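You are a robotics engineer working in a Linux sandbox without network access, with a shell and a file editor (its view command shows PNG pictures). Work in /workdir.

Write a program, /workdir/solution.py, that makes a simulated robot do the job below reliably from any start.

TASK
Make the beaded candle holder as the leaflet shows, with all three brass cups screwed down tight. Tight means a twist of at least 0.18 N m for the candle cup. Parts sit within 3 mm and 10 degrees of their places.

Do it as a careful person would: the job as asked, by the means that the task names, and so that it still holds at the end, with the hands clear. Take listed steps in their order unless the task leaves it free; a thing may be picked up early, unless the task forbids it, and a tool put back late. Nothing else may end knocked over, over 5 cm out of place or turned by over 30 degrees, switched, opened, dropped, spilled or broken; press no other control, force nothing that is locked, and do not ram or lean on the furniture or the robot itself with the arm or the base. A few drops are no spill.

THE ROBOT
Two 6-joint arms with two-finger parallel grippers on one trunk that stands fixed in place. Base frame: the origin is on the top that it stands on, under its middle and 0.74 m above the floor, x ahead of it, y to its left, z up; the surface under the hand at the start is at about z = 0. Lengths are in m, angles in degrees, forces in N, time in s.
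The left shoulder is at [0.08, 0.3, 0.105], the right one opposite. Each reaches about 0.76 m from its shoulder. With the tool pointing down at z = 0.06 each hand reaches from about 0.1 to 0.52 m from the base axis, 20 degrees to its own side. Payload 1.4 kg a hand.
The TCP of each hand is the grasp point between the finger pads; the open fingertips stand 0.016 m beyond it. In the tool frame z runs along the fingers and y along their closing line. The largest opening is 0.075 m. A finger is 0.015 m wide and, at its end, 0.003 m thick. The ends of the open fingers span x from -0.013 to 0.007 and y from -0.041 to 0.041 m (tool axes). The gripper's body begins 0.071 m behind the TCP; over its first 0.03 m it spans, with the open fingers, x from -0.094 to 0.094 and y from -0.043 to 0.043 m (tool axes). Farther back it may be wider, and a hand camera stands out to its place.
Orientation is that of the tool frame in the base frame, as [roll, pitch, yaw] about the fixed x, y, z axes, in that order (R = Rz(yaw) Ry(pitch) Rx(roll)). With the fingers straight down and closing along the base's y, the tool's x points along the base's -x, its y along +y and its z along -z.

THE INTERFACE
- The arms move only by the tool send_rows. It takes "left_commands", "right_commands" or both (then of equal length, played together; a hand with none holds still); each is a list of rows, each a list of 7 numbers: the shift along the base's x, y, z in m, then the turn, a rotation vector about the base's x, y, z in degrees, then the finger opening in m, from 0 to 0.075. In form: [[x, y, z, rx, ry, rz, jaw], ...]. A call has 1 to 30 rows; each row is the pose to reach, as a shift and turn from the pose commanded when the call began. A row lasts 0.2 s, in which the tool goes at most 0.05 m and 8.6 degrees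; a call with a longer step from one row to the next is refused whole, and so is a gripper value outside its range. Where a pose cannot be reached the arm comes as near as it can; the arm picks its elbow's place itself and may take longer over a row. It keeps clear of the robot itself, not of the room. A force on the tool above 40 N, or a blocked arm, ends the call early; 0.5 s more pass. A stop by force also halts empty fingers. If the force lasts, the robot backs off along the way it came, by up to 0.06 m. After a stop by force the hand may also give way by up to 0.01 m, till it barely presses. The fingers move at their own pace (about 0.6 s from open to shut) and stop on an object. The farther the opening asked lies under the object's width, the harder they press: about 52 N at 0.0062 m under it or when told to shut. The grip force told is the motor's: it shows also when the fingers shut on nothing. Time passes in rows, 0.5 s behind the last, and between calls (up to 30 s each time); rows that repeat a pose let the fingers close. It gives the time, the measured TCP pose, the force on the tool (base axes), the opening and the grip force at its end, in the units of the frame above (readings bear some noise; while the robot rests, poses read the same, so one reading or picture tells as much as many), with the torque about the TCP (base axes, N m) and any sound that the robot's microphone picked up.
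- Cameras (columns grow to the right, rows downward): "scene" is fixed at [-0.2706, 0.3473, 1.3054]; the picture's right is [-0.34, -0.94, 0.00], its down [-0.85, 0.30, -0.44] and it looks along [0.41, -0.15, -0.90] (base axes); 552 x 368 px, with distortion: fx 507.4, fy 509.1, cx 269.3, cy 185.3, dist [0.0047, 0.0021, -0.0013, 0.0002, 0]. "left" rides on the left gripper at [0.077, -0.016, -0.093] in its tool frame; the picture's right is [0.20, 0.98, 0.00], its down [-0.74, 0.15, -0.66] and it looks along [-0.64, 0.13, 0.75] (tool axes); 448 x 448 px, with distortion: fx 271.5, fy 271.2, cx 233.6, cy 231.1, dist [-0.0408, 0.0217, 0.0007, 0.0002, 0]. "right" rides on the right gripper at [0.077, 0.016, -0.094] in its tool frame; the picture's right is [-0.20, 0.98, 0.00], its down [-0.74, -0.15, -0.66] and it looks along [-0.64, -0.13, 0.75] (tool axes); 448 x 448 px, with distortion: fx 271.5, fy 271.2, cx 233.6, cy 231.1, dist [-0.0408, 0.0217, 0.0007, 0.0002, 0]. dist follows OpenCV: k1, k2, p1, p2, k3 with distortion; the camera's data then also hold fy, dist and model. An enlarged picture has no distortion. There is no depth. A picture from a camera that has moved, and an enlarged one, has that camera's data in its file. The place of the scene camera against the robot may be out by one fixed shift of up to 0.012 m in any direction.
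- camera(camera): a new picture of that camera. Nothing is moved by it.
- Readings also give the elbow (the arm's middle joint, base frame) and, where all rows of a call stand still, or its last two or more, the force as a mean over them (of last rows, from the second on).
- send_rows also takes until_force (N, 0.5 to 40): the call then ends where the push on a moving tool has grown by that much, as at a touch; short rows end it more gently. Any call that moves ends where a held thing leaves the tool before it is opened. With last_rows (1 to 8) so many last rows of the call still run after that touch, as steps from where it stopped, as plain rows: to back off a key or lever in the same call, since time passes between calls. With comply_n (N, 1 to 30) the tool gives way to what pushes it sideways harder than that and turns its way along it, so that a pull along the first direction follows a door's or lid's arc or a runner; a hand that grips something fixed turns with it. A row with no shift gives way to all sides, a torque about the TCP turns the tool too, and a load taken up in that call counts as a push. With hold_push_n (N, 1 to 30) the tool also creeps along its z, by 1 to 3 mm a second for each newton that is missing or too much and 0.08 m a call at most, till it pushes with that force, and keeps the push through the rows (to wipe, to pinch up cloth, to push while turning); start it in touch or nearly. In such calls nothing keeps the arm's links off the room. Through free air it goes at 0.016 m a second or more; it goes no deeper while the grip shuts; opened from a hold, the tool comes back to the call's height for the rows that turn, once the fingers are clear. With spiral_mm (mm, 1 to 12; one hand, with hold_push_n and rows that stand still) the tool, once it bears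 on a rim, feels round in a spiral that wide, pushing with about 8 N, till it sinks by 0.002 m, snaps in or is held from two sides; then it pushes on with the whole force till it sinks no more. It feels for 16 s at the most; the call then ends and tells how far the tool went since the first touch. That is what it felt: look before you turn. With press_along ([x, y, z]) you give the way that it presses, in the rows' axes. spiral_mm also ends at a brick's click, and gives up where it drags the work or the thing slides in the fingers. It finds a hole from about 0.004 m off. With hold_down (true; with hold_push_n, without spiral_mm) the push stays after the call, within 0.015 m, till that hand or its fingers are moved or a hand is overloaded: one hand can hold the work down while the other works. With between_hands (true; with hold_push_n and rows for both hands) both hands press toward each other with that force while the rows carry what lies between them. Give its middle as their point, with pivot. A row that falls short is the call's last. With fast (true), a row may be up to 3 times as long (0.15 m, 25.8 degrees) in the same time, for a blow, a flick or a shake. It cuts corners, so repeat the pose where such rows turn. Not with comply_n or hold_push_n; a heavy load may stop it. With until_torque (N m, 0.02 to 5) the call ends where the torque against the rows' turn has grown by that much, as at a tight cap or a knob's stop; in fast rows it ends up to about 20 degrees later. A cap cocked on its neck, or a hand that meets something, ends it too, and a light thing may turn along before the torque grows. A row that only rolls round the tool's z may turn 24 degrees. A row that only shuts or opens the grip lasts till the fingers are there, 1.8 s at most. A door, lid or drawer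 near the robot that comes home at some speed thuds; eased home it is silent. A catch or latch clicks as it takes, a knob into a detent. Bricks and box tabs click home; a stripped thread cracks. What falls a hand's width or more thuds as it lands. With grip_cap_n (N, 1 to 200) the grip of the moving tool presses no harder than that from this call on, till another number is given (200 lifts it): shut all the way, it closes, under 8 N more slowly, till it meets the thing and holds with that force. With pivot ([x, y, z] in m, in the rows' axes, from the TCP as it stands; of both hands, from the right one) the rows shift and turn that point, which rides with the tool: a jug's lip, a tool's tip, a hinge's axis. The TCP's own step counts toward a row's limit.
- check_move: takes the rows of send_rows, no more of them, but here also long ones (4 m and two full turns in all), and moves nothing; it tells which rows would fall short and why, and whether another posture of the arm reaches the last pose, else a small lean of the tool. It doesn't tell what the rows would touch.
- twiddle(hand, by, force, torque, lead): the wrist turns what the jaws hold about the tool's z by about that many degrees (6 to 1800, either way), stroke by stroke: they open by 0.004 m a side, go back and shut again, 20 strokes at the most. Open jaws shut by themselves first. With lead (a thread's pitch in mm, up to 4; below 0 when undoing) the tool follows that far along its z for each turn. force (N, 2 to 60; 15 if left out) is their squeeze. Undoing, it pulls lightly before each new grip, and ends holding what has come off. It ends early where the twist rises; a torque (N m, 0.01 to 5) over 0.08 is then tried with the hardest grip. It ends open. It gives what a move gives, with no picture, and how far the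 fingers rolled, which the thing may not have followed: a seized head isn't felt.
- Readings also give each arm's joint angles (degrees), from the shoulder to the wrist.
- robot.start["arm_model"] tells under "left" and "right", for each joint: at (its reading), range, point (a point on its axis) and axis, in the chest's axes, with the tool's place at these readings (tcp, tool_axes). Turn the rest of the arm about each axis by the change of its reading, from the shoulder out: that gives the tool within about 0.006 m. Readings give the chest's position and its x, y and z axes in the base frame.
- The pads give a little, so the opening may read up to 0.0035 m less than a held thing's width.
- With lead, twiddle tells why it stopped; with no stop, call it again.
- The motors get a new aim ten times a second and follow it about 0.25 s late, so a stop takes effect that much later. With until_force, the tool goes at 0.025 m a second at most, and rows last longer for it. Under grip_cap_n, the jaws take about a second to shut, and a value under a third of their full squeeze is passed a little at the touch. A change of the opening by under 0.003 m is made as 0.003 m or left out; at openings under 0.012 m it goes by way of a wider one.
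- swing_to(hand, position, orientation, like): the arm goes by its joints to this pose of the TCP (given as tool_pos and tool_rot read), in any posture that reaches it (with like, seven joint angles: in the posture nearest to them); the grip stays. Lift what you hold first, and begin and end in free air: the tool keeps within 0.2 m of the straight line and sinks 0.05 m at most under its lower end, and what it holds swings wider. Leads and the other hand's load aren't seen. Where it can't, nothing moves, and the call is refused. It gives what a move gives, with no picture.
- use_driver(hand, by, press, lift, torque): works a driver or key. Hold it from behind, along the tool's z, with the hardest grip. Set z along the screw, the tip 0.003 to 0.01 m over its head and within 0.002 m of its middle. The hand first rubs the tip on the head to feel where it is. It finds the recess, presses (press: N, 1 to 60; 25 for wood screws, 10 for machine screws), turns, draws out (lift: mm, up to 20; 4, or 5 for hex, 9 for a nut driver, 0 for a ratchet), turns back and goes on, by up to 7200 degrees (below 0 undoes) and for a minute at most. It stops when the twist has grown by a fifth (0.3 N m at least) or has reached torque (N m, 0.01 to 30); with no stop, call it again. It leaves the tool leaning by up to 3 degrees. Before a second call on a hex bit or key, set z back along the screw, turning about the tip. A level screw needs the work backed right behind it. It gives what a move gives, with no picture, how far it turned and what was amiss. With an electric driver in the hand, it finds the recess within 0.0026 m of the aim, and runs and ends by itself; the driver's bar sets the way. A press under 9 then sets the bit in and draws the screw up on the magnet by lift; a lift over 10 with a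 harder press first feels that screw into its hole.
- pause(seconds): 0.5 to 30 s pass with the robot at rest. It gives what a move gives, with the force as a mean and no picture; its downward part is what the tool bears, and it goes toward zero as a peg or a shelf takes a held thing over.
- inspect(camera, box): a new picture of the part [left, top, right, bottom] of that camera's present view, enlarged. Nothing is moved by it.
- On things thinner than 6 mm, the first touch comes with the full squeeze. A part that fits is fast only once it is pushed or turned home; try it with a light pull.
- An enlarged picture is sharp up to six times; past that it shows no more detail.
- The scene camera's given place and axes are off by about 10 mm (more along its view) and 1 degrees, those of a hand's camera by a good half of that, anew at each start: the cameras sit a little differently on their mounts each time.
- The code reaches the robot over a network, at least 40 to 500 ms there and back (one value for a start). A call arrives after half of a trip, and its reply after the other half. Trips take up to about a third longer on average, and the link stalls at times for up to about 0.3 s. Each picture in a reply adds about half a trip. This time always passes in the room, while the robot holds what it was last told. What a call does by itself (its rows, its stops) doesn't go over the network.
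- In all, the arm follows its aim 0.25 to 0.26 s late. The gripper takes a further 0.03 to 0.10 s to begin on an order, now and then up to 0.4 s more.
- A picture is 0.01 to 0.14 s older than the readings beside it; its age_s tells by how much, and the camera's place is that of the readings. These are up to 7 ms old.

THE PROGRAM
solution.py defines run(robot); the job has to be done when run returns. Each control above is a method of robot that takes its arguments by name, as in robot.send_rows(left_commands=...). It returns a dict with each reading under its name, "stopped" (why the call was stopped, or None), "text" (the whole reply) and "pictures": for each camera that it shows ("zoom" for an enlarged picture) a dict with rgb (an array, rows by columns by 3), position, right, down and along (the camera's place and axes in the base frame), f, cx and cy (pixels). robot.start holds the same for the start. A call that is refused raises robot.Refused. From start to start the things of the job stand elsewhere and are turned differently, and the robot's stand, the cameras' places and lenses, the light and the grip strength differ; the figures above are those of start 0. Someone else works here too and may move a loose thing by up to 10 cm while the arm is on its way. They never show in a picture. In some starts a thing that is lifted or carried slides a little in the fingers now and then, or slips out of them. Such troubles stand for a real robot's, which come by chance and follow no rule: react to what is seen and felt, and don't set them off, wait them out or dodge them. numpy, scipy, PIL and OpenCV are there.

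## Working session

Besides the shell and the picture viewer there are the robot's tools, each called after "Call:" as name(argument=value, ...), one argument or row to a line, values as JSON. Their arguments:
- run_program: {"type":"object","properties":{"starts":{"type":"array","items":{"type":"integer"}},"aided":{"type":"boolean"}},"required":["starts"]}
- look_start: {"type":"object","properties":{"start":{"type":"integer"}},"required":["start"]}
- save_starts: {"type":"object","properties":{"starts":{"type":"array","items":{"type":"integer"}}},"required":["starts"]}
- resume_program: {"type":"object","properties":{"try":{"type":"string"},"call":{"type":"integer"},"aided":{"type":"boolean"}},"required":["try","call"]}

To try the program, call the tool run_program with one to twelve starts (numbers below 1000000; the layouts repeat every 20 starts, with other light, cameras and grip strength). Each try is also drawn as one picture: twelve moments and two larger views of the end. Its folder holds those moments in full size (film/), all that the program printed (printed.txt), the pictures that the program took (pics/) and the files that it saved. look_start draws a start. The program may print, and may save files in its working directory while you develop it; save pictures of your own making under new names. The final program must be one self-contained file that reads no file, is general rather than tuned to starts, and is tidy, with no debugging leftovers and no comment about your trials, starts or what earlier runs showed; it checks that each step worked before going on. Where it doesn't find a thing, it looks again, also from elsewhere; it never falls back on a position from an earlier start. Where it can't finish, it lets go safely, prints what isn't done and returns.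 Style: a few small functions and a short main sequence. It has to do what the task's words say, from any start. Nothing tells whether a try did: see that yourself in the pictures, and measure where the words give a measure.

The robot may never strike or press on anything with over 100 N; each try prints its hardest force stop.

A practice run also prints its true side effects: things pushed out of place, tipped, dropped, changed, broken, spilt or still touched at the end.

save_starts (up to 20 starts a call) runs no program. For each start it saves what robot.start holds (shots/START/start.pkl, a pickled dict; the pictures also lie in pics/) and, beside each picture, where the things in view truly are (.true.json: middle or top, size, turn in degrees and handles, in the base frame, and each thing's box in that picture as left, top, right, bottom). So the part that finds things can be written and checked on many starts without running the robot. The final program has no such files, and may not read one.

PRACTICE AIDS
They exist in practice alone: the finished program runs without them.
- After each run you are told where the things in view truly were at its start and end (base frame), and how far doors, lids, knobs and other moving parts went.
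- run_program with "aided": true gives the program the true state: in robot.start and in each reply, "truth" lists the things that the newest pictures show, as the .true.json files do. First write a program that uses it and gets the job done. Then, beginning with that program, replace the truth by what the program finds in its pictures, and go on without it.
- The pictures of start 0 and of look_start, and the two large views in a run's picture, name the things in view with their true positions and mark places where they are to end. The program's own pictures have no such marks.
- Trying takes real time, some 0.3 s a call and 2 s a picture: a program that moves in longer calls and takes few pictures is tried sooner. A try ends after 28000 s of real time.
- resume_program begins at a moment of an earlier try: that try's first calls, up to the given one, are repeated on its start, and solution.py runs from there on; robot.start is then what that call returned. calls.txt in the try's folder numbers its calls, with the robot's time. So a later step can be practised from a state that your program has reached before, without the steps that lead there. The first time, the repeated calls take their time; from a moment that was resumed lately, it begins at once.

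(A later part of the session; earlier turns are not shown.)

Call:
run_program(
  starts=[233,231,246,249,252,255],
  aided=false,
)

```text
start 233: the program ran to its end; ended at 1813 s after 828 calls; force stops 0; side effects: none; picture: runs/057_start233/film.png
truly, at the start (base frame, m): large bead middle [0.477, -0.117, 0.029], turned -23.0 degrees; small bead middle [0.165, 0.365, 0.011], turned 101.0 degrees; disc bead middle [0.355, -0.2, 0.008], turned -60.0 degrees; round bead middle [0.375, 0.48, 0.013], turned -145.0 degrees; large bead middle [0.199, -0.017, 0.017], turned 141.0 degrees; round bead middle [0.425, -0.051, 0.025], turned 23.0 degrees; disc bead middle [0.216, 0.365, 0.015], turned 128.0 degrees; faceted bead middle [0.412, 0.331, 0.024], turned 109.0 degrees; small bead middle [0.445, 0.012, 0.023], turned 81.0 degrees; candle cup middle [0.292, 0.493, 0.018], turned -77.0 degrees; candle cup middle [0.338, -0.053, 0.03], turned -44.0 degrees; candle cup middle [0.229, -0.191, 0.018], turned -145.0 degrees; slate foot middle [0.355, 0.135, 0.086], turned -90.0 degrees; candle board middle [0.355, 0.135, 0.006], turned -90.0 degrees; polish bottle middle [0.245, -0.51, 0.041], turned -90.0 degrees; care kit leaflet middle [0.464, -0.565, 0.133], turned -90.0 degrees
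truly, at the end (base frame, m): large bead middle [0.355, 0.135, 0.048], turned 5.0 degrees; small bead middle [0.354, 0.045, 0.141], turned 51.0 degrees; large bead middle [0.355, 0.224, 0.048], turned 17.0 degrees; disc bead middle [0.355, 0.134, 0.073], turned -43.0 degrees; round bead middle [0.356, 0.134, 0.094], turned 148.0 degrees; large bead middle [0.355, 0.045, 0.048], turned 148.0 degrees; round bead middle [0.354, 0.045, 0.078], turned 18.0 degrees; disc bead middle [0.354, 0.045, 0.099], turned 76.0 degrees; faceted bead middle [0.354, 0.045, 0.119], turned 55.0 degrees; small bead middle [0.355, 0.225, 0.075], turned 115.0 degrees; candle cup middle [0.356, 0.225, 0.104], turned -154.0 degrees; candle cup middle [0.355, 0.135, 0.125], turned -46.0 degrees; candle cup middle [0.355, 0.045, 0.17], turned -130.0 degrees; polish bottle middle [0.245, -0.51, 0.041], turned -90.0 degrees; care kit leaflet middle [0.464, -0.565, 0.133], turned -90.0 degrees; slate foot middle [0.355, 0.135, 0.086], turned -90.0 degrees

start 231: the program ran to its end; ended at 1831 s after 923 calls; force stops 0; side effects: none; picture: runs/057_start231/film.png
truly, at the start (base frame, m): large bead middle [0.541, -0.199, 0.018], turned -24.0 degrees; small bead middle [0.185, 0.344, 0.012], turned -42.0 degrees; large bead middle [0.274, 0.288, 0.029], turned 122.0 degrees; disc bead middle [0.381, -0.196, 0.008], turned 46.0 degrees; round bead middle [0.438, 0.417, 0.025], turned -67.0 degrees; large bead middle [0.399, -0.049, 0.029], turned -89.0 degrees; round bead middle [0.232, 0.004, 0.025], turned 87.0 degrees; disc bead middle [0.457, 0.242, 0.02], turned -45.0 degrees; faceted bead middle [0.183, 0.227, 0.012], turned -17.0 degrees; small bead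 middle [0.467, -0.031, 0.023], turned 140.0 degrees; candle cup middle [0.335, 0.437, 0.03], turned -5.0 degrees; candle cup middle [0.326, -0.112, 0.03], turned -107.0 degrees; candle cup middle [0.253, -0.168, 0.03], turned -29.0 degrees; slate foot middle [0.355, 0.135, 0.086], turned -90.0 degrees; candle board middle [0.355, 0.135, 0.006], turned -90.0 degrees; candle holder leaflet middle [0.614, 0.149, 0.133], turned -91.0 degrees
truly, at the end (base frame, m): large bead middle [0.354, 0.044, 0.049], turned 94.0 degrees; small bead middle [0.352, 0.045, 0.141], turned 161.0 degrees; large bead middle [0.357, 0.225, 0.048], turned 90.0 degrees; disc bead middle [0.354, 0.045, 0.099], turned 33.0 degrees; round bead middle [0.356, 0.135, 0.094], turned -110.0 degrees; large bead middle [0.356, 0.136, 0.048], turned -58.0 degrees; round bead middle [0.354, 0.045, 0.078], turned 71.0 degrees; disc bead middle [0.355, 0.135, 0.073], turned -43.0 degrees; faceted bead middle [0.353, 0.045, 0.119], turned -67.0 degrees; small bead middle [0.357, 0.225, 0.075], turned 132.0 degrees; candle cup middle [0.357, 0.225, 0.104], turned -69.0 degrees; candle cup middle [0.356, 0.135, 0.125], turned -98.0 degrees; candle cup middle [0.354, 0.045, 0.17], turned 42.0 degrees; polish bottle middle [0.245, -0.51, 0.041], turned -90.0 degrees; care kit leaflet middle [0.464, -0.565, 0.133], turned -90.0 degrees; slate foot middle [0.356, 0.135, 0.086], turned -91.0 degrees
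Trouble: the large bead is not where it was

start 246: the program ran to its end; ended at 1596 s after 823 calls; force stops 0; side effects: none; picture: runs/057_start246/film.png
truly, at the start (base frame, m): large bead middle [0.231, -0.008, 0.029], turned 60.0 degrees; small bead middle [0.154, 0.565, 0.011], turned -131.0 degrees; large bead middle [0.333, 0.44, 0.029], turned 177.0 degrees; disc bead middle [0.316, -0.122, 0.008], turned -58.0 degrees; round bead middle [0.139, 0.138, 0.013], turned -8.0 degrees; large bead middle [0.504, -0.167, 0.017], turned -5.0 degrees; round bead middle [0.194, 0.101, 0.025], turned 68.0 degrees; disc bead middle [0.335, 0.577, 0.008], turned -179.0 degrees; faceted bead middle [0.15, 0.419, 0.012], turned -134.0 degrees; small bead middle [0.234, 0.17, 0.023], turned -112.0 degrees; candle cup middle [0.394, 0.35, 0.03], turned -146.0 degrees; candle cup middle [0.306, 0.026, 0.03], turned -152.0 degrees; candle cup middle [0.396, 0.064, 0.03], turned 24.0 degrees; slate foot middle [0.305, 0.235, 0.086], turned -90.0 degrees; candle board middle [0.305, 0.235, 0.006], turned -90.0 degrees; polish bottle middle [0.195, -0.41, 0.041], turned -90.0 degrees
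truly, at the end (base frame, m): large bead middle [0.304, 0.235, 0.048], turned 107.0 degrees; large bead middle [0.303, 0.325, 0.048], turned 154.0 degrees; disc bead middle [0.304, 0.236, 0.073], turned -14.0 degrees; round bead middle [0.304, 0.235, 0.094], turned 8.0 degrees; large bead middle [0.304, 0.144, 0.048], turned 59.0 degrees; round bead middle [0.304, 0.144, 0.078], turned 93.0 degrees; disc bead middle [0.304, 0.145, 0.099], turned 98.0 degrees; faceted bead middle [0.305, 0.145, 0.119], turned -175.0 degrees; small bead middle [0.304, 0.145, 0.141], turned -144.0 degrees; candle cup middle [0.304, 0.325, 0.104], turned -135.0 degrees; candle cup middle [0.304, 0.235, 0.125], turned -140.0 degrees; candle cup middle [0.304, 0.145, 0.17], turned -12.0 degrees; polish bottle middle [0.195, -0.41, 0.041], turned -90.0 degrees; care kit leaflet middle [0.414, -0.465, 0.133], turned -90.0 degrees; slate foot middle [0.304, 0.235, 0.086], turned -90.0 degrees; candle board middle [0.305, 0.235, 0.006], turned -90.0 degrees
Trouble: the large bead is not where it was

start 249: the program ran to its end; ended at 1665 s after 855 calls; force stops 0; side effects: none; picture: runs/057_start249/film.png
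truly, at the start (base frame, m): large bead middle [0.309, -0.176, 0.029], turned 0.0 degrees; small bead middle [0.45, 0.283, 0.023], turned 44.0 degrees; large bead middle [0.359, 0.469, 0.017], turned 12.0 degrees; disc bead middle [0.263, 0.117, 0.02], turned 64.0 degrees; round bead middle [0.197, 0.262, 0.013], turned 83.0 degrees; large bead middle [0.507, -0.288, 0.017], turned -76.0 degrees; round bead middle [0.277, -0.033, 0.025], turned -106.0 degrees; disc bead middle [0.403, 0.353, 0.015], turned 27.0 degrees; faceted bead middle [0.255, 0.332, 0.024], turned -17.0 degrees; small bead middle [0.166, -0.104, 0.011], turned -105.0 degrees; candle cup middle [0.27, 0.392, 0.018], turned 10.0 degrees; candle cup middle [0.177, -0.215, 0.018], turned 55.0 degrees; candle cup middle [0.377, -0.139, 0.03], turned -146.0 degrees; slate foot middle [0.355, 0.035, 0.086], turned -90.0 degrees; candle board middle [0.355, 0.035, 0.006], turned -90.0 degrees; candle holder leaflet middle [0.615, 0.02, 0.133], turned -89.0 degrees
truly, at the end (base frame, m): large bead middle [0.356, 0.035, 0.048], turned 20.0 degrees; small bead middle [0.356, 0.125, 0.075], turned 12.0 degrees; large bead middle [0.356, 0.125, 0.048], turned -42.0 degrees; disc bead middle [0.356, 0.034, 0.073], turned 61.0 degrees; round bead middle [0.356, 0.034, 0.094], turned 12.0 degrees; large bead middle [0.357, -0.056, 0.048], turned -35.0 degrees; round bead middle [0.357, -0.056, 0.078], turned -128.0 degrees; disc bead middle [0.357, -0.056, 0.099], turned -104.0 degrees; faceted bead middle [0.357, -0.056, 0.119], turned -122.0 degrees; small bead middle [0.357, -0.055, 0.141], turned -122.0 degrees; candle cup middle [0.357, 0.125, 0.104], turned -64.0 degrees; candle cup middle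 [0.356, -0.055, 0.17], turned 68.0 degrees; candle cup middle [0.356, 0.035, 0.125], turned 133.0 degrees; polish bottle middle [0.245, -0.61, 0.041], turned -90.0 degrees; slate foot middle [0.356, 0.035, 0.086], turned -90.0 degrees; oil vial middle [0.145, -0.645, 0.034], turned -90.0 degrees
Trouble: the large bead is not where it was

start 252: the program ran to its end; ended at 1646 s after 843 calls; force stops 0; side effects: none; picture: runs/057_start252/film.png
truly, at the start (base frame, m): large bead middle [0.392, -0.05, 0.029], turned 156.0 degrees; small bead middle [0.293, 0.285, 0.023], turned 103.0 degrees; large bead middle [0.384, 0.222, 0.029], turned 86.0 degrees; disc bead middle [0.455, -0.208, 0.008], turned -116.0 degrees; large bead middle [0.271, -0.275, 0.017], turned 30.0 degrees; round bead middle [0.153, -0.037, 0.013], turned 119.0 degrees; disc bead middle [0.407, 0.32, 0.02], turned 5.0 degrees; faceted bead middle [0.156, 0.108, 0.012], turned -62.0 degrees; small bead middle [0.218, -0.145, 0.023], turned 138.0 degrees; candle cup middle [0.384, 0.381, 0.03], turned 101.0 degrees; candle cup middle [0.343, 0.284, 0.03], turned 90.0 degrees; candle cup middle [0.144, 0.231, 0.018], turned 37.0 degrees; candle holder leaflet middle [0.561, 0.149, 0.133], turned -91.0 degrees; slate foot middle [0.305, 0.085, 0.086], turned -90.0 degrees; candle board middle [0.305, 0.085, 0.006], turned -90.0 degrees; care kit leaflet middle [0.414, -0.615, 0.133], turned -90.0 degrees
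truly, at the end (base frame, m): large bead middle [0.307, 0.084, 0.048], turned 172.0 degrees; small bead middle [0.306, -0.006, 0.141], turned 45.0 degrees; large bead middle [0.308, 0.174, 0.048], turned 76.0 degrees; disc bead middle [0.306, 0.083, 0.073], turned -78.0 degrees; round bead middle [0.307, 0.084, 0.094], turned -41.0 degrees; large bead middle [0.304, -0.007, 0.048], turned 72.0 degrees; round bead middle [0.306, -0.006, 0.078], turned 98.0 degrees; disc bead middle [0.306, -0.006, 0.099], turned 14.0 degrees; faceted bead middle [0.306, -0.006, 0.119], turned -106.0 degrees; small bead middle [0.308, 0.173, 0.075], turned -177.0 degrees; candle cup middle [0.309, 0.173, 0.104], turned 42.0 degrees; candle cup middle [0.307, 0.083, 0.125], turned 20.0 degrees; candle cup middle [0.305, -0.007, 0.17], turned -108.0 degrees; polish bottle middle [0.195, -0.56, 0.041], turned -90.0 degrees; care kit leaflet middle [0.414, -0.615, 0.133], turned -90.0 degrees; slate foot middle [0.307, 0.083, 0.086], turned -91.0 degrees
Trouble: the round bead is not where it was

start 255: the program ran to its end; ended at 1998 s after 970 calls; force stops 0; side effects: none; picture: runs/057_start255/film.png
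truly, at the start (base frame, m): large bead middle [0.142, -0.191, 0.017], turned -6.0 degrees; small bead middle [0.161, 0.136, 0.011], turned 105.0 degrees; large bead middle [0.288, 0.285, 0.029], turned -156.0 degrees; disc bead middle [0.156, 0.003, 0.008], turned 52.0 degrees; round bead middle [0.235, 0.41, 0.013], turned -90.0 degrees; large bead middle [0.232, -0.251, 0.017], turned 94.0 degrees; round bead middle [0.209, -0.121, 0.025], turned 159.0 degrees; disc bead middle [0.211, 0.068, 0.02], turned 30.0 degrees; faceted bead middle [0.378, 0.186, 0.024], turned 12.0 degrees; small bead middle [0.372, -0.084, 0.023], turned -102.0 degrees; candle cup middle [0.148, 0.288, 0.018], turned -118.0 degrees; candle cup middle [0.228, -0.019, 0.03], turned -180.0 degrees; candle cup middle [0.37, -0.241, 0.018], turned -8.0 degrees; slate foot middle [0.305, 0.085, 0.086], turned -90.0 degrees; candle board middle [0.305, 0.085, 0.006], turned -90.0 degrees; candle holder leaflet middle [0.562, 0.042, 0.133], turned -92.0 degrees
truly, at the end (base frame, m): large bead middle [0.305, -0.006, 0.048], turned -6.0 degrees; small bead middle [0.304, -0.006, 0.141], turned 57.0 degrees; large bead middle [0.305, 0.173, 0.048], turned 176.0 degrees; disc bead middle [0.304, -0.006, 0.099], turned -57.0 degrees; round bead middle [0.305, 0.083, 0.094], turned 157.0 degrees; large bead middle [0.305, 0.084, 0.048], turned 94.0 degrees; round bead middle [0.305, -0.006, 0.078], turned 178.0 degrees; disc bead middle [0.305, 0.084, 0.073], turned -8.0 degrees; faceted bead middle [0.304, -0.006, 0.119], turned -32.0 degrees; candle cup middle [0.304, -0.006, 0.17], turned -174.0 degrees; candle cup middle [0.306, 0.174, 0.104], turned 121.0 degrees; candle cup middle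 [0.305, 0.084, 0.125], turned 18.0 degrees; polish bottle middle [0.195, -0.56, 0.041], turned -90.0 degrees; care kit leaflet middle [0.414, -0.615, 0.133], turned -90.0 degrees; slate foot middle [0.305, 0.084, 0.086], turned -91.0 degrees
Trouble: the disc bead is not where it was
```

```bash
cd /workdir; grep -c "HELD UP" runs/057_*/log.txt; grep -h " rods " runs/057_*/log.txt | sort -k5 -n | head -14; grep -h " rods " runs/057_*/log.txt | wc -l; for s in 233 231 246 249 252 255; do echo $s $(grep -c " bottom " runs/057_start$s/log.txt); done; awk '/STEP/{n++} n==3' runs/057_start231/log.txt | grep -v "site\|rods" | cut -c1-150 | head -80
```

```text
runs/057_start231/log.txt:0
runs/057_start233/log.txt:0
runs/057_start246/log.txt:0
runs/057_start249/log.txt:0
runs/057_start252/log.txt:0
runs/057_start255/log.txt:0
443   rods 9 26 0.55
359   rods 21 47 0.56
439   rods 3 13 0.60
456   rods 4 13 0.64
720   rods 0 6 0.67
665   rods 3 10 0.68
445   rods 11 21 0.70
470   rods 4 11 0.70
491   rods 4 11 0.70
584   rods 2 8 0.70
710   rods 2 8 0.70
459   rods 10 19 0.71
698   rods 0 5 0.71
371   rods 6 13 0.72
270
233 13
231 13
246 13
249 13
252 13
255 15
137 STEP large bead 2
141   find large bead [-7.2 1.6 3.1] 84.75 0.82
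144   find large bead [-0.5 -0.1 0.7] 95.92 0.88
144 pick large bead right [528.3 -194.6 19.0] 52.20 0.73 45.27 49.97
150   lower [0.3 0.0 1.1] [-1.2 -0.4 1.2] 
153   load [2.2 1.3 7.0] [2.2 1.3 0.0] 0.70 0.88 0.0366
156   lower [-0.7 1.3 1.2] [-0.3 0.4 3.4] 
156 stand [279.3 -218.7 21.8] 29.51
161   find large bead [-17.3 2.4 4.5] 90.79 0.84
164   find large bead [-2.7 -1.1 2.1] 88.10 0.80
164 pick large bead right [259.3 -217.3 19.1] 52.20 2.13 20.79 30.83
170   lower [0.5 0.6 0.8] [1.0 -0.1 -0.1] 
173   load [-0.3 0.7 7.9] [-0.3 0.7 0.9] 0.88 0.88 0.0366
177   lower [-0.3 0.3 0.2] [-0.6 0.1 -0.1] 
177 stand [279.7 -219.7 20.8] 32.77
183   find large bead [7.6 3.5 17.7] 70.54 0.36
183 PRINT Trouble: the large bead is not where it was
232   foot [341.7 139.9 0.0] 0.0098 [344.0 138.0 0.0]
232   foot [341.9 139.8 0.0] 0.0264
236   find large bead [1.5 -8.3 -1.8] 22.32 0.27
239   find large bead [5.2 7.1 0.6] 3.69 0.20
242   find large bead [9.4 1.9 1.7] 35.91 0.20
247   find large bead [-8.9 -3.6 3.9] 49.01 0.86
251   find large bead [1.9 1.8 1.6] 49.24 0.85
251 pick large bead right [285.0 -187.7 19.0] 48.20 1.58 0.0000 26.94
257   lower [1.0 -0.3 0.8] [0.9 1.3 0.4] 
260   load [0.1 0.7 12.0] [0.1 0.7 0.5] 0.0491 0.88 0.0366
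264   lower [1.3 -0.5 1.9] [-0.2 0.2 1.0] 
265   lower [0.8 -0.7 0.6] [-0.6 -0.2 -0.6] 
265 stand [280.8 -220.7 21.1] 48.09
270   find large bead [-1.3 -9.9 4.1] 72.51 0.87
274   find large bead [1.0 0.3 1.6] 70.42 0.81
274 pick large bead right [280.5 -230.3 18.9] 52.20 1.73 22.51 97.48
277   lower [0.1 -0.1 -0.9] [-0.3 0.3 0.9] 
280   load [-0.2 0.6 5.4] [-0.2 0.6 -1.6] 1.92 0.88 0.0366
285   lower [0.8 0.4 1.1] [1.2 -0.7 3.0] 
285 stand [280.8 -219.6 20.7] 11.57
290   find large bead [-1.8 -4.4 2.5] 0.57 0.88
290 pick large bead right [279.0 -224.0 16.6] 52.20 2.43 24.51 68.42
294   lower [0.5 0.1 -1.0] [-0.3 0.7 1.3] 
297   load [-0.3 1.4 5.8] [-0.3 1.4 -1.2] 0.26 0.87 0.0363
300   load [-1.3 2.6 5.6] [-1.0 1.2 -0.2] 0.42 0.84 0.0363
305   load [-0.3 0.9 6.2] [1.0 -1.7 0.5] 0.34 0.84 0.0363
305   est [1.2 -0.1 8.1] [0.8 -1.4 5.5] [1.3 -0.8 5.4] [1.3 -0.8 5.4] 51.20
309   aligned [-1.5 -0.7 4.6]
310   push [-0.1 -1.0 -8.0] 1.95 [-1.5 -0.8 -1.3]
311   load [-0.0 1.3 5.9] [0.3 0.4 -0.3] 0.12 0.85 0.0363
311   bottom [-0.7 -1.1 -7.9]
311   slide 70.50 120.86
312   lower [0.4 -0.2 -0.0] [0.7 2.0 0.6] 
313   lower [0.9 -0.3 -0.4] [2.3 2.0 0.8] 
314   lower [0.9 -0.1 1.8] [1.0 1.2 0.0] 
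315   lower [0.3 -0.4 0.1] [-2.1 -3.2 -3.1] 
316   lower [0.4 -0.0 4.1] [0.4 0.4 1.4] 
322   find large bead [0.2 -0.3 -1.3] 0.0929 0.79
322 SEEN large bead 2 [0.2 -0.3 -1.3]
```

```bash
cd /workdir; ls; ls src dev runs | head -100; grep -n "keep_site\|share_of_rods" -r src dev/*.py | grep -v final_
```

```text
__pycache__
dev
log.txt
pics
runs
shots
solution.py
src
src_v3
src_v5
start0
dev:
build.sh
e1.py
e10.py
e11.py
e12.py
e13.py
e2.py
e3.py
e4.py
e5.py
e6.py
e7.py
e8.py
e9.py
ed.py
ends.py
fast.py
final_v1.py
final_v3.py
final_v4.py
final_v5.py
kin.py
lib.py
log.py
log.txt
mock.py
mont.py
msum.py
off.py
r42.py
replay.py
resume.txt
rsum.py
s67.py
seq.py
strip.py
sum.py
t1.py
t10.py
t11.py
t12.py
t13.py
t14.py
t15.py
t16.py
t17.py
t18.py
t19.py
t2.py
t20.py
t21.py
t22.py
t23.py
t24.py
t25.py
t26.py
t27.py
t28.py
t29.py
t3.py
t30.py
t31.py
t32.py
t33.py
t34.py
t35.py
t36.py
t37.py
t4.py
t40.py
t41.py
t42.py
t43.py
t44.py
t45.py
t46.py
t47.py
t48.py
t49.py
t5.py
t50.py
t51.py
t52.py
t53.py
t54.py
t55.py
t56.py
t57.py
t58.py
t59.py
t6.py
t60.py
t61.py
t62.py
t63.py
t64.py
t65.py
t66.py
t67.py
src/40_survey.py:77:        if share_of_rods([view for view in views if view.arm is arm], bench.foot, rod_points()) < 0.6:
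src/40_survey.py:111:    keep_site(bench, views, rod)  # dev
src/40_survey.py:112:    if agreeing < 25 * len(views) or share_of_rods(views, site, bench.bare_rods()) < 0.0:
src/20_calib.py:111:def share_of_rods(views, pose, points):
dev/log.py:39:def keep_site(bench, views, rod):
dev/t67.py:13:    sh=[share_of_rods([v for v in V if v.arm is a],b.foot,rod_points()) for a in b.arms]
```

```bash
cd /workdir; cat src/40_survey.py; cat dev/strip.py; cat dev/build.sh
```

```text
# ---------------------------------------------------------------- looking round

# Swing, reach, height and lean of the hand for pictures that cover the table; the last shows a plain stretch.
LOOKOUTS = {"left": [(swing, 0.2, 0.24, 21) for swing in (45, 10, -25, -55)]
            + [(swing, 0.15, 0.165, 3) for swing in (-70, -35, 0, 35, 70)],
            "right": [(swing, 0.2, 0.24, 21) for swing in (10, 40, 65)]
            + [(swing, 0.15, 0.165, 3) for swing in (70, 40, 10)]}
SITE_SPREAD = np.array([0.004, 0.004, 0.003, 0.5, 0.5, 1.5])


def sweep(arm, posture):
    """Moves between postures that are above everything on the table."""
    arm.go(arm.arc(arm.joints(), posture))


def look_from(arm, postures):
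    views = []
    for posture in postures:
        sweep(arm, posture)
        views.append(arm.look())
    return views


def lookouts(arm, spread):
    return [polar(swing * spread, *rest) for swing, *rest in LOOKOUTS[arm.hand]]


def rise(arm):
    """Lifts the hand straight off the table, then draws it in."""
    out = arm.pose()[:3, 3] - arm.base()[:3, 3]
    arm.glide(arm.pose_at(polar(bearing(out), np.clip(np.hypot(*out[:2]) - 0.01, 0.2, 0.38), 0.2, 22)))
    sweep(arm, np.append(bearing(out), REST[arm.hand][1:]))


def postures_facing(arm, spot):
    """Varied postures from which the hand's camera sees a spot on the table."""
    out = spot - SHOULDER[arm.hand]
    for swing, back, height, twist in ((0, 0.09, 0.21, 0), (-32, 0.05, 0.22, 0), (32, 0.05, 0.22, 0),
                                       (15, 0.14, 0.19, -20), (-15, 0.14, 0.19, 20), (0, 0.03, 0.24, 15)):
        reach = np.clip(np.hypot(*out[:2]) - back, 0.17, 0.36)
        place = apply(arm.base() @ turn(Z * np.clip(bearing(out) + swing, -62, 62)), [reach, 0, height])
        heading = bearing(spot - place + unit(out) * 0.1) + twist
        for lean in range(8, 45, 3):
            q = arm.joints_for(shift(place) @ attitude(heading, lean))
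            if joint_room(q) > 2 and abs(q[0]) < 68 and SIDE[arm.hand] * place[1] > -0.12:
                yield q
                break


def list_parts(bench, views):
    """Notes the loose parts: of each kind, as many of the clearest patches as are not on the rods yet."""
    bench.loose, wanted = [], [kind for kind, _ in ORDER]
    for kind in sum(bench.stacks, []):
        wanted.remove(kind)
    for clearness, kind, place in spot_parts(bench, views):
        if kind in wanted and clearness > 0.2:
            wanted.remove(kind)
            bench.loose.append(Part(kind, shift(place + Z * kind.height / 2)))


def survey(bench):
    """Looks all over the table with both hands, calibrates them and notes where everything is."""
    views, tips, spread = [], [], next(bench.lookouts)
    for arm in bench.arms:
        arm.error = np.zeros(17)
        rise(arm)
    for arm in bench.arms:
        views += look_from(arm, lookouts(arm, spread))
        tips += fingertip_marks(arm)
        foot = find_foot([view for view in views if view.arm is bench.arms[0]])
        views += look_from(arm, postures_facing(arm, np.array([*foot[:2], FOOT_TOP])))
        sweep(arm, REST[arm.hand])
    bench.foot, bench.board = calibrate(bench.arms, views, tips)
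    for arm in bench.arms:
        if share_of_rods([view for view in views if view.arm is arm], bench.foot, rod_points()) < 0.6:
            raise Trouble(f"the {arm.hand} hand's pictures of the rods do not agree")
    bench.leaflet = spot_leaflet(bench, views)
    list_parts(bench, views)


def site_marks(bench, sight, pose, reach):
    """Finds, within a reach in pixels, the rods, the parts on them and what these leave to be seen of the foot."""
    view, mask = sight.view, sight.view.open_sight()
    found = [rod_marks(view, pose, bench.bare_rods(), reach)]
    for part in sorted(bench.stacked(), key=lambda part: gap(pose @ part.pose, view.camera())):
        if abs(view.project(apply(pose, part.pose[:3, 3])) - view.middle).max() < view.middle.max() * 1.1:
            seen = inverse(view.tool()) @ pose @ part.pose
            found.append(sight.marks(part.kind, seen, 0.6 * reach / sight.scale(seen)).within(mask))
            found[-1].points = apply(part.pose, found[-1].points)
            cover(view, mask, apply(pose @ part.pose, part.kind.points * 1.15))
    return found + [foot_marks(view, pose, reach).within(mask)]


def fit_site(bench, views, rod):
    """The foot's pose as it appears to one hand near a rod."""
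    def moved(values):
        return bench.foot @ shift(middle + values[:3]) @ turn(values[3:]) @ shift(-middle)

    def misfit(values):
        pose, cameras = moved(values), {view: view.camera() for view in views}
        return np.concatenate([found.misfit(pose, cameras[found.view]) for found in marks])

    values, middle, sights = np.zeros(6), RODS[rod] * [1, 1, 0.5], [Sight(view) for view in views]
    for tolerance, reach in ((8, 14), (4, 7), (2, 3), (1.5, 2.5)):
        marks = [found for sight in sights for found in site_marks(bench, sight, moved(values), reach)]
        values = robust_fit(misfit, np.zeros(6), SITE_SPREAD, tolerance, begin=values, steps=3)
    log("  site", values[:3] * 1e3, values[3:], len(misfit(values)), (abs(misfit(values)) < 0.7).sum(), np.median(abs(misfit(values))), site=(marks, moved(values)))
    site, agreeing = moved(values), (abs(misfit(values)) < 0.7).sum()
    keep_site(bench, views, rod)  # dev
    if agreeing < 25 * len(views) or share_of_rods(views, site, bench.bare_rods()) < 0.0:
        raise Trouble("the foot is not where it was")
    return site


def look_round(bench):
    """Looks all over the table again and notes where the foot is now. Returns the pictures."""
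    views, facing, spread = [], [], next(bench.lookouts)
    for arm in bench.arms:
        travel(bench, arm, arm.rest())
        views += look_from(arm, lookouts(arm, spread))
        facing += look_from(arm, list(postures_facing(arm, bench.foot[:3, 3] + Z * FOOT_TOP))[:3])
        sweep(arm, REST[arm.hand])
    place = find_foot(views + facing, bearing(bench.foot[:3, 0]) + np.arange(-24, 25, 3))
    log("  foot", bench.foot[:3, 3] * 1e3, bearing(bench.foot[:3, 0]), place * [1e3, 1e3, 1])
    bench.foot = level_pose(place)
    site = fit_site(bench, facing, MIDDLE)
    bench.foot = level_pose([*site[:2, 3], bearing(site[:3, 0])])
    log("  foot", bench.foot[:3, 3] * 1e3, bearing(bench.foot[:3, 0]))
    return views + facing
"""src/*.py without the log(...) statements -> /workdir/solution.py"""
import ast, glob, re, sys
text = ''.join(open(f).read() for f in sorted(glob.glob('/workdir/src/*.py')))
lines, drop = text.split('\n'), set()
for node in ast.walk(ast.parse(text)):
    if isinstance(node, ast.Expr) and isinstance(node.value, ast.Call) and getattr(node.value.func, 'id', '') == 'log':
        drop |= set(range(node.lineno - 1, node.end_lineno))
text = '\n'.join(l for n, l in enumerate(lines) if n not in drop)
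tree = ast.parse(text)
open(sys.argv[1] if sys.argv[1:] else '/workdir/solution.py', 'w').write(text)
print(len(text.split('\n')), 'lines')
for n, l in enumerate(text.split('\n')):
    if len(l) > 120: print('long', n + 1, len(l), l.strip()[:70])
names = re.findall(r'[A-Za-z_]\w*', text)
for node in ast.walk(tree):
    if isinstance(node, (ast.FunctionDef, ast.ClassDef)) and names.count(node.name) < 2 and node.name[:2] != '__': print('unused', node.name)
    if isinstance(node, ast.FunctionDef):
        loads = {x.id for x in ast.walk(node) if isinstance(x, ast.Name) and isinstance(x.ctx, ast.Load)}
        stores = {x.id for x in ast.walk(node) if isinstance(x, ast.Name) and isinstance(x.ctx, ast.Store)} | {a.arg for a in node.args.args}
        if stores - loads - {'_', 'self'}: print('unused in', node.name, stores - loads - {'_', 'self'})
        if node.end_lineno - node.lineno > 24: print('big', node.name, node.end_lineno - node.lineno + 1)
    if isinstance(node, ast.Attribute) and isinstance(node.ctx, ast.Store) and names.count(node.attr) < 2: print('unused attr', node.attr)
for node in tree.body:
    if isinstance(node, ast.Assign):
        for x in ast.walk(node):
            if isinstance(x, ast.Name) and isinstance(x.ctx, ast.Store) and names.count(x.id) < 2: print('unused const', x.id)
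import builtins
defined = {x.id for x in ast.walk(tree) if isinstance(x, ast.Name) and isinstance(x.ctx, ast.Store)} | {x.name for x in ast.walk(tree) if isinstance(x, (ast.FunctionDef, ast.ClassDef, ast.ExceptHandler))} | {x.arg for x in ast.walk(tree) if isinstance(x, ast.arg)} | set(dir(builtins)) | {'np', 'cv2', 'itertools'}
print('undefined', {x.id for x in ast.walk(tree) if isinstance(x, ast.Name)} - defined)
#!/bin/bash
# build.sh [extra files]: src/*.py + extras -> solution.py
cd /workdir; cat src/*.py "$@" > solution.py; python -m pyflakes solution.py 2>/dev/null | head; python -m py_compile solution.py
```

```bash
cd /workdir; cat dev/log.py; sed -n 85,175p src/20_calib.py; ls runs | tail -8; ls runs/057_*/ | head -40; ls runs/057_*/keep_* | wc -l; cat dev/ed.py
```

```text
_R = None; _T = {}
def tilt_of(pose): return angle_between(pose[:3, 2], Z)
def _fmt(x):
    if isinstance(x, np.ndarray): return '[' + ' '.join('%.1f' % v for v in x.ravel()) + ']'
    if isinstance(x, (float, np.floating)): return '%.4f' % x if abs(x) < .1 else '%.2f' % x
    return str(x)
_LOG = open('log.txt', 'w')
def log(*a, show=None, site=None, truth=None, state=None, short=None):
    a = list(a)
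    if short is not None:
        a = [l[:200] for l in short.split('\n') if 'short' in l or 'reach' in l or 'sound' in l or 'heard' in l]
        if not a: return
    if state is not None: save_state(state)
    if show:
        s, k, p = show; im = np.ascontiguousarray(s.view.rgb.astype('u1'))
        for u in s.pixels(p, s.edges(k, p)[0]):
            if abs(u).max() < 3e3: cv2.circle(im, (int(u[0] * 16), int(u[1] * 16)), 16, (255, 0, 0), -1, cv2.LINE_AA, 4)
        cv2.imwrite(f'fit_{_R.n:04d}.jpg', im[..., ::-1])
        pickle.dump((dict(s.view.__dict__, arm=s.view.arm.hand, error=s.view.arm.error, load=None, rgb=cv2.imencode('.png', s.view.rgb.astype('u1'))[1]), k.name, p), open(f'fit_{_R.n:04d}.pkl', 'wb'))
    if site:
        marks, p = site; v = marks[-1].view; im = np.ascontiguousarray(v.rgb.astype('u1'))
        for m in marks:
            if m.view is v:
                for u, e in zip(m.pixels, m.misfit(p, v.camera())):
                    cv2.circle(im, (int(u[0] * 16), int(u[1] * 16)), 16, (255, 0, 0) if abs(e) > 1.2 else (0, 0, 255), -1, cv2.LINE_AA, 4)
        cv2.imwrite(f'site_{_R.n:04d}.jpg', im[..., ::-1])
    if truth and _R.truth:
        arm, rod = truth
        for t in _R.truth:
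            if t['name'] == 'slate foot': _T['foot'] = t
        L = [t for t in _R.truth if arm.load and t['name'] == arm.load.kind.name]
        if L and 'foot' in _T:
            f = _T['foot']; tip = apply(level_pose([*f['centre'][:2], f['yaw'] + 90]), RODS[rod])
            t = min(L, key=lambda t: np.linalg.norm(t['centre'] - tip))
            a += ['TRUE', (t['centre'] - tip - Z * arm.load.kind.height / 2) * 1e3, t['tilt'], t['yaw'], 'foot', np.array([*f['centre'][:2], f['yaw']]) * [1e3, 1e3, 1]]
    print(_R.n, *map(_fmt, a), file=_LOG, flush=True)
def keep_site(bench, views, rod):
    V = [dict(v.__dict__, arm=v.arm.hand, error=v.arm.error, load=v.load and (v.load.kind.name, v.load.pose), rgb=cv2.imencode('.png', v.rgb.astype('u1'))[1]) for v in views]
    pickle.dump((bench.foot, [[k.name for k in s] for s in bench.stacks], rod, V), open(f'keep_{_R.n:04d}.pkl', 'wb'))
_print = print
def print(*a, **k):
    if 'file' not in k: log('PRINT', *a)
    _print(*a, **k)
def save_state(bench, extra=None):
    d = dict(bench.__dict__, arms=[{k: v for k, v in a.__dict__.items() if k not in ('robot', 'reply', 'wide_view')} for a in bench.arms])
    d['wide'] = [dict(a.wide_view.__dict__, arm=None, rgb=np.zeros((448, 1))) for a in bench.arms]
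    d['loose'] = [dict(p.__dict__, kind=p.kind.name) for p in bench.loose]
    d['lookouts'] = None
    d['stacks'] = [[k.name for k in s] for s in bench.stacks]
    pickle.dump((d, extra), open(f'state_{_R.n}.pkl', 'wb'))
def load_state(run, n):
    d, extra = pickle.load(open(f'/workdir/runs/{run}/state_{n}.pkl', 'rb'))
    bench = Bench.__new__(Bench); K = {k.name: k for k in KINDS}
    bench.__dict__.update(d); bench.arms = []
    for e, w in zip(d['arms'], d['wide']):
        a = Arm.__new__(Arm); a.__dict__.update(e, robot=_R, reply=_R.r.pause(seconds=.5))
        a.wide_view = View.__new__(View); a.wide_view.__dict__.update(w, arm=a); bench.arms.append(a)
    _R.n += 2; bench.lookouts = itertools.cycle((0.8, 0.9, 1))
    bench.stacks = [[K[k] for k in s] for s in d['stacks']]
    bench.loose = [Part(K[p['kind']], p['pose']) for p in d['loose']]
    return bench
_run = run
def run(robot):
    global _R, Bench, survey, ORDER
    _R = Counted(robot)
    if robot.start['time_s'] > 1:
        name, n = open('/workdir/dev/resume.txt').read().split()
        _R.n = int(n); b = load_state(name, int(n)); _add = add_part; done = [sum(map(len, b.stacks))]
        def add(bench, kind, rod, again):
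            if done[0] > 0: done[0] -= 1
            else: _add(bench, kind, rod, again)
        globals().update(add_part=add, Bench=lambda r: b, survey=lambda b: None)
    _run(_R)
    log('END', _R.last.get('time_s'))

def board_marks(view, pose, reach):
    points, outward = rectangle(FELT_HALF, BOARD_TOP, 0.015)
    return felt_marks(view, pose, points, -outward, reach)


def rod_points(covered=(FOOT_TOP,) * 3):
    """Points along the rods, above the heights up to which they are covered."""
    return np.array([[x, y, z] for (x, y, tip), low in zip(RODS, covered)
                     for z in np.arange(tip - 0.002, min(low + 0.002, tip - 0.003), -0.003)])


def rod_marks(view, pose, points, reach):
    """Finds the middle of the rods at the given points."""
    world, camera = apply(pose, points), view.camera()
    pixels, normals = across(view, camera, world, Z, camera[:3, 0])
    half = np.linalg.norm(view.project(world + unit(np.cross(Z, world - camera[:3, 3])) * ROD_RADIUS) - pixels, axis=1)
    half, offsets, yellow = half[:, None], np.arange(-reach, reach + 0.1, 0.25), tint(view, YELLOW)
    sides = [profile(yellow, pixels, normals * s, s * offsets + half - 1.2)
             - profile(yellow, pixels, normals * s, s * offsets + half + 1.2) for s in (-1, 1)]
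    offset, found = best_offsets(sides[0] + sides[1] - abs(sides[0] - sides[1]) / 2, offsets, 0.25)
    pixels = pixels + normals * offset
    pixels += normals * sum(colour_step(view, pixels + s * normals * half, normals, 1.6) for s in (-1, 1))[:, None] / 2
    return Marks(view, points, pixels, normals, found & (sample(view.open_sight(), pixels) > 0.99))


def share_of_rods(views, pose, points):
    """The share of those points on the rods that should be in sight at which the pictures show a rod.
    Where only a few should be in sight, it stays high."""
    shown = expected = 12
    for view in views:
        shown += (abs(rod_marks(view, pose, points, 2.5).misfit(pose, view.camera())) < 1.5).sum()
        expected += (sample(view.open_sight(), view.project(apply(pose, points))) > 0.99).sum()
    log("  rods", shown - 12, expected - 12, shown / expected)
    return shown / expected


CELL = 0.002
PLAN = np.stack(np.meshgrid(np.arange(0.04, 0.66, CELL), np.arange(-0.4, 0.72, CELL), indexing="ij"), -1)


def from_above(views, heights, rate, sight=lambda view: view.open_sight(0.008)):
    """A plan of the table: the mean of what rate makes of each picture, near pictures counting most."""
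    points, total, count = np.dstack([PLAN, heights + np.zeros(PLAN.shape[:2])]), 0, 0.05
    for view in views:
        pixels = view.project(points)
        weight = (sample(sight(view), pixels) > 0.99) * 0.1 / ((points - view.camera()[:3, 3]) ** 2).sum(-1)
        total, count = total + weight[..., None] * np.atleast_3d(sample(rate(view), pixels)), count + weight[..., None]
    return np.float32(total / count)


def best_place(plan, pattern, turns, near, within):
    """The score and the x, y and turn at which a plan is highest in the first zone of a pattern
    and lowest in the others."""
    grid, best = np.stack(np.meshgrid(*[np.arange(-130, 131) * CELL] * 2, indexing="ij"), -1), (0, None)
    for angle in turns:
        high, *lows = (zone / zone.sum() for zone in pattern(grid @ turn(Z * angle)[:2, :2]))
        score = cv2.filter2D(plan, -1, np.float32(high - np.mean(lows, axis=0)), borderType=cv2.BORDER_CONSTANT)
        if near is not None:
            score *= np.linalg.norm(PLAN - near[:2], axis=-1) < within
        cell = np.unravel_index(score.argmax(), score.shape)
        best = max(best, (score[cell], np.array([*PLAN[cell], angle])), key=lambda entry: entry[0])
    return best


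def spot_foot(views, turns=range(-12, 13, 3), near=None):
    """How clearly the pictures show a gap of the foot's size in the felt, and its rough place."""
    def pattern(grid):
        outside = beyond(grid, FOOT_HALF)
        return (outside > 0.004) & (outside < 0.03), outside < 0

    felt = from_above(views, (BOARD_TOP + FOOT_TOP) / 2, lambda view: np.clip(tint(view, GREEN) / 0.04 - 1.3, -1, 1))
    return best_place(felt, pattern, turns, near, 0.07)


def find_foot(views, turns=range(-12, 13, 3)):
    clearness, place = spot_foot(views, turns)
    if clearness < 0.6:
        raise Trouble("the foot is not to be seen")
    return place


def fingertip_marks(arm):
    """Opens the fingers in steps and finds their tips as what is darker than in the other pictures."""
    views = []
    for jaw in (0.016, 0.038, 0.06):
        arm.set_jaw(jaw)
        views.append(arm.close_up(Z * 0.012, 0.11))
    return fingertips_in(views)


055_start231
056_start233
057_start231
057_start233
057_start246
057_start249
057_start252
057_start255
runs/057_start231/:
calls.txt
film
film.png
fit_0071.jpg
fit_0071.pkl
fit_0077.jpg
fit_0077.pkl
fit_0080.jpg
fit_0080.pkl
fit_0085.jpg
fit_0085.pkl
fit_0092.jpg
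fit_0092.pkl
fit_0102.jpg
fit_0102.pkl
fit_0105.jpg
fit_0105.pkl
fit_0114.jpg
fit_0114.pkl
fit_0117.jpg
fit_0117.pkl
fit_0122.jpg
fit_0122.pkl
fit_0126.jpg
fit_0126.pkl
fit_0137.jpg
fit_0137.pkl
fit_0141.jpg
fit_0141.pkl
fit_0144.jpg
fit_0144.pkl
fit_0153.jpg
fit_0153.pkl
fit_0161.jpg
fit_0161.pkl
fit_0164.jpg
fit_0164.pkl
fit_0173.jpg
fit_0173.pkl
258
def sub(f,*pairs):
    s=open('/workdir/'+f).read()
    for a,b in zip(pairs[::2],pairs[1::2]):
        assert s.count(a)==1,(f,a,s.count(a))
        s=s.replace(a,b)
    open('/workdir/'+f,'w').write(s)
```

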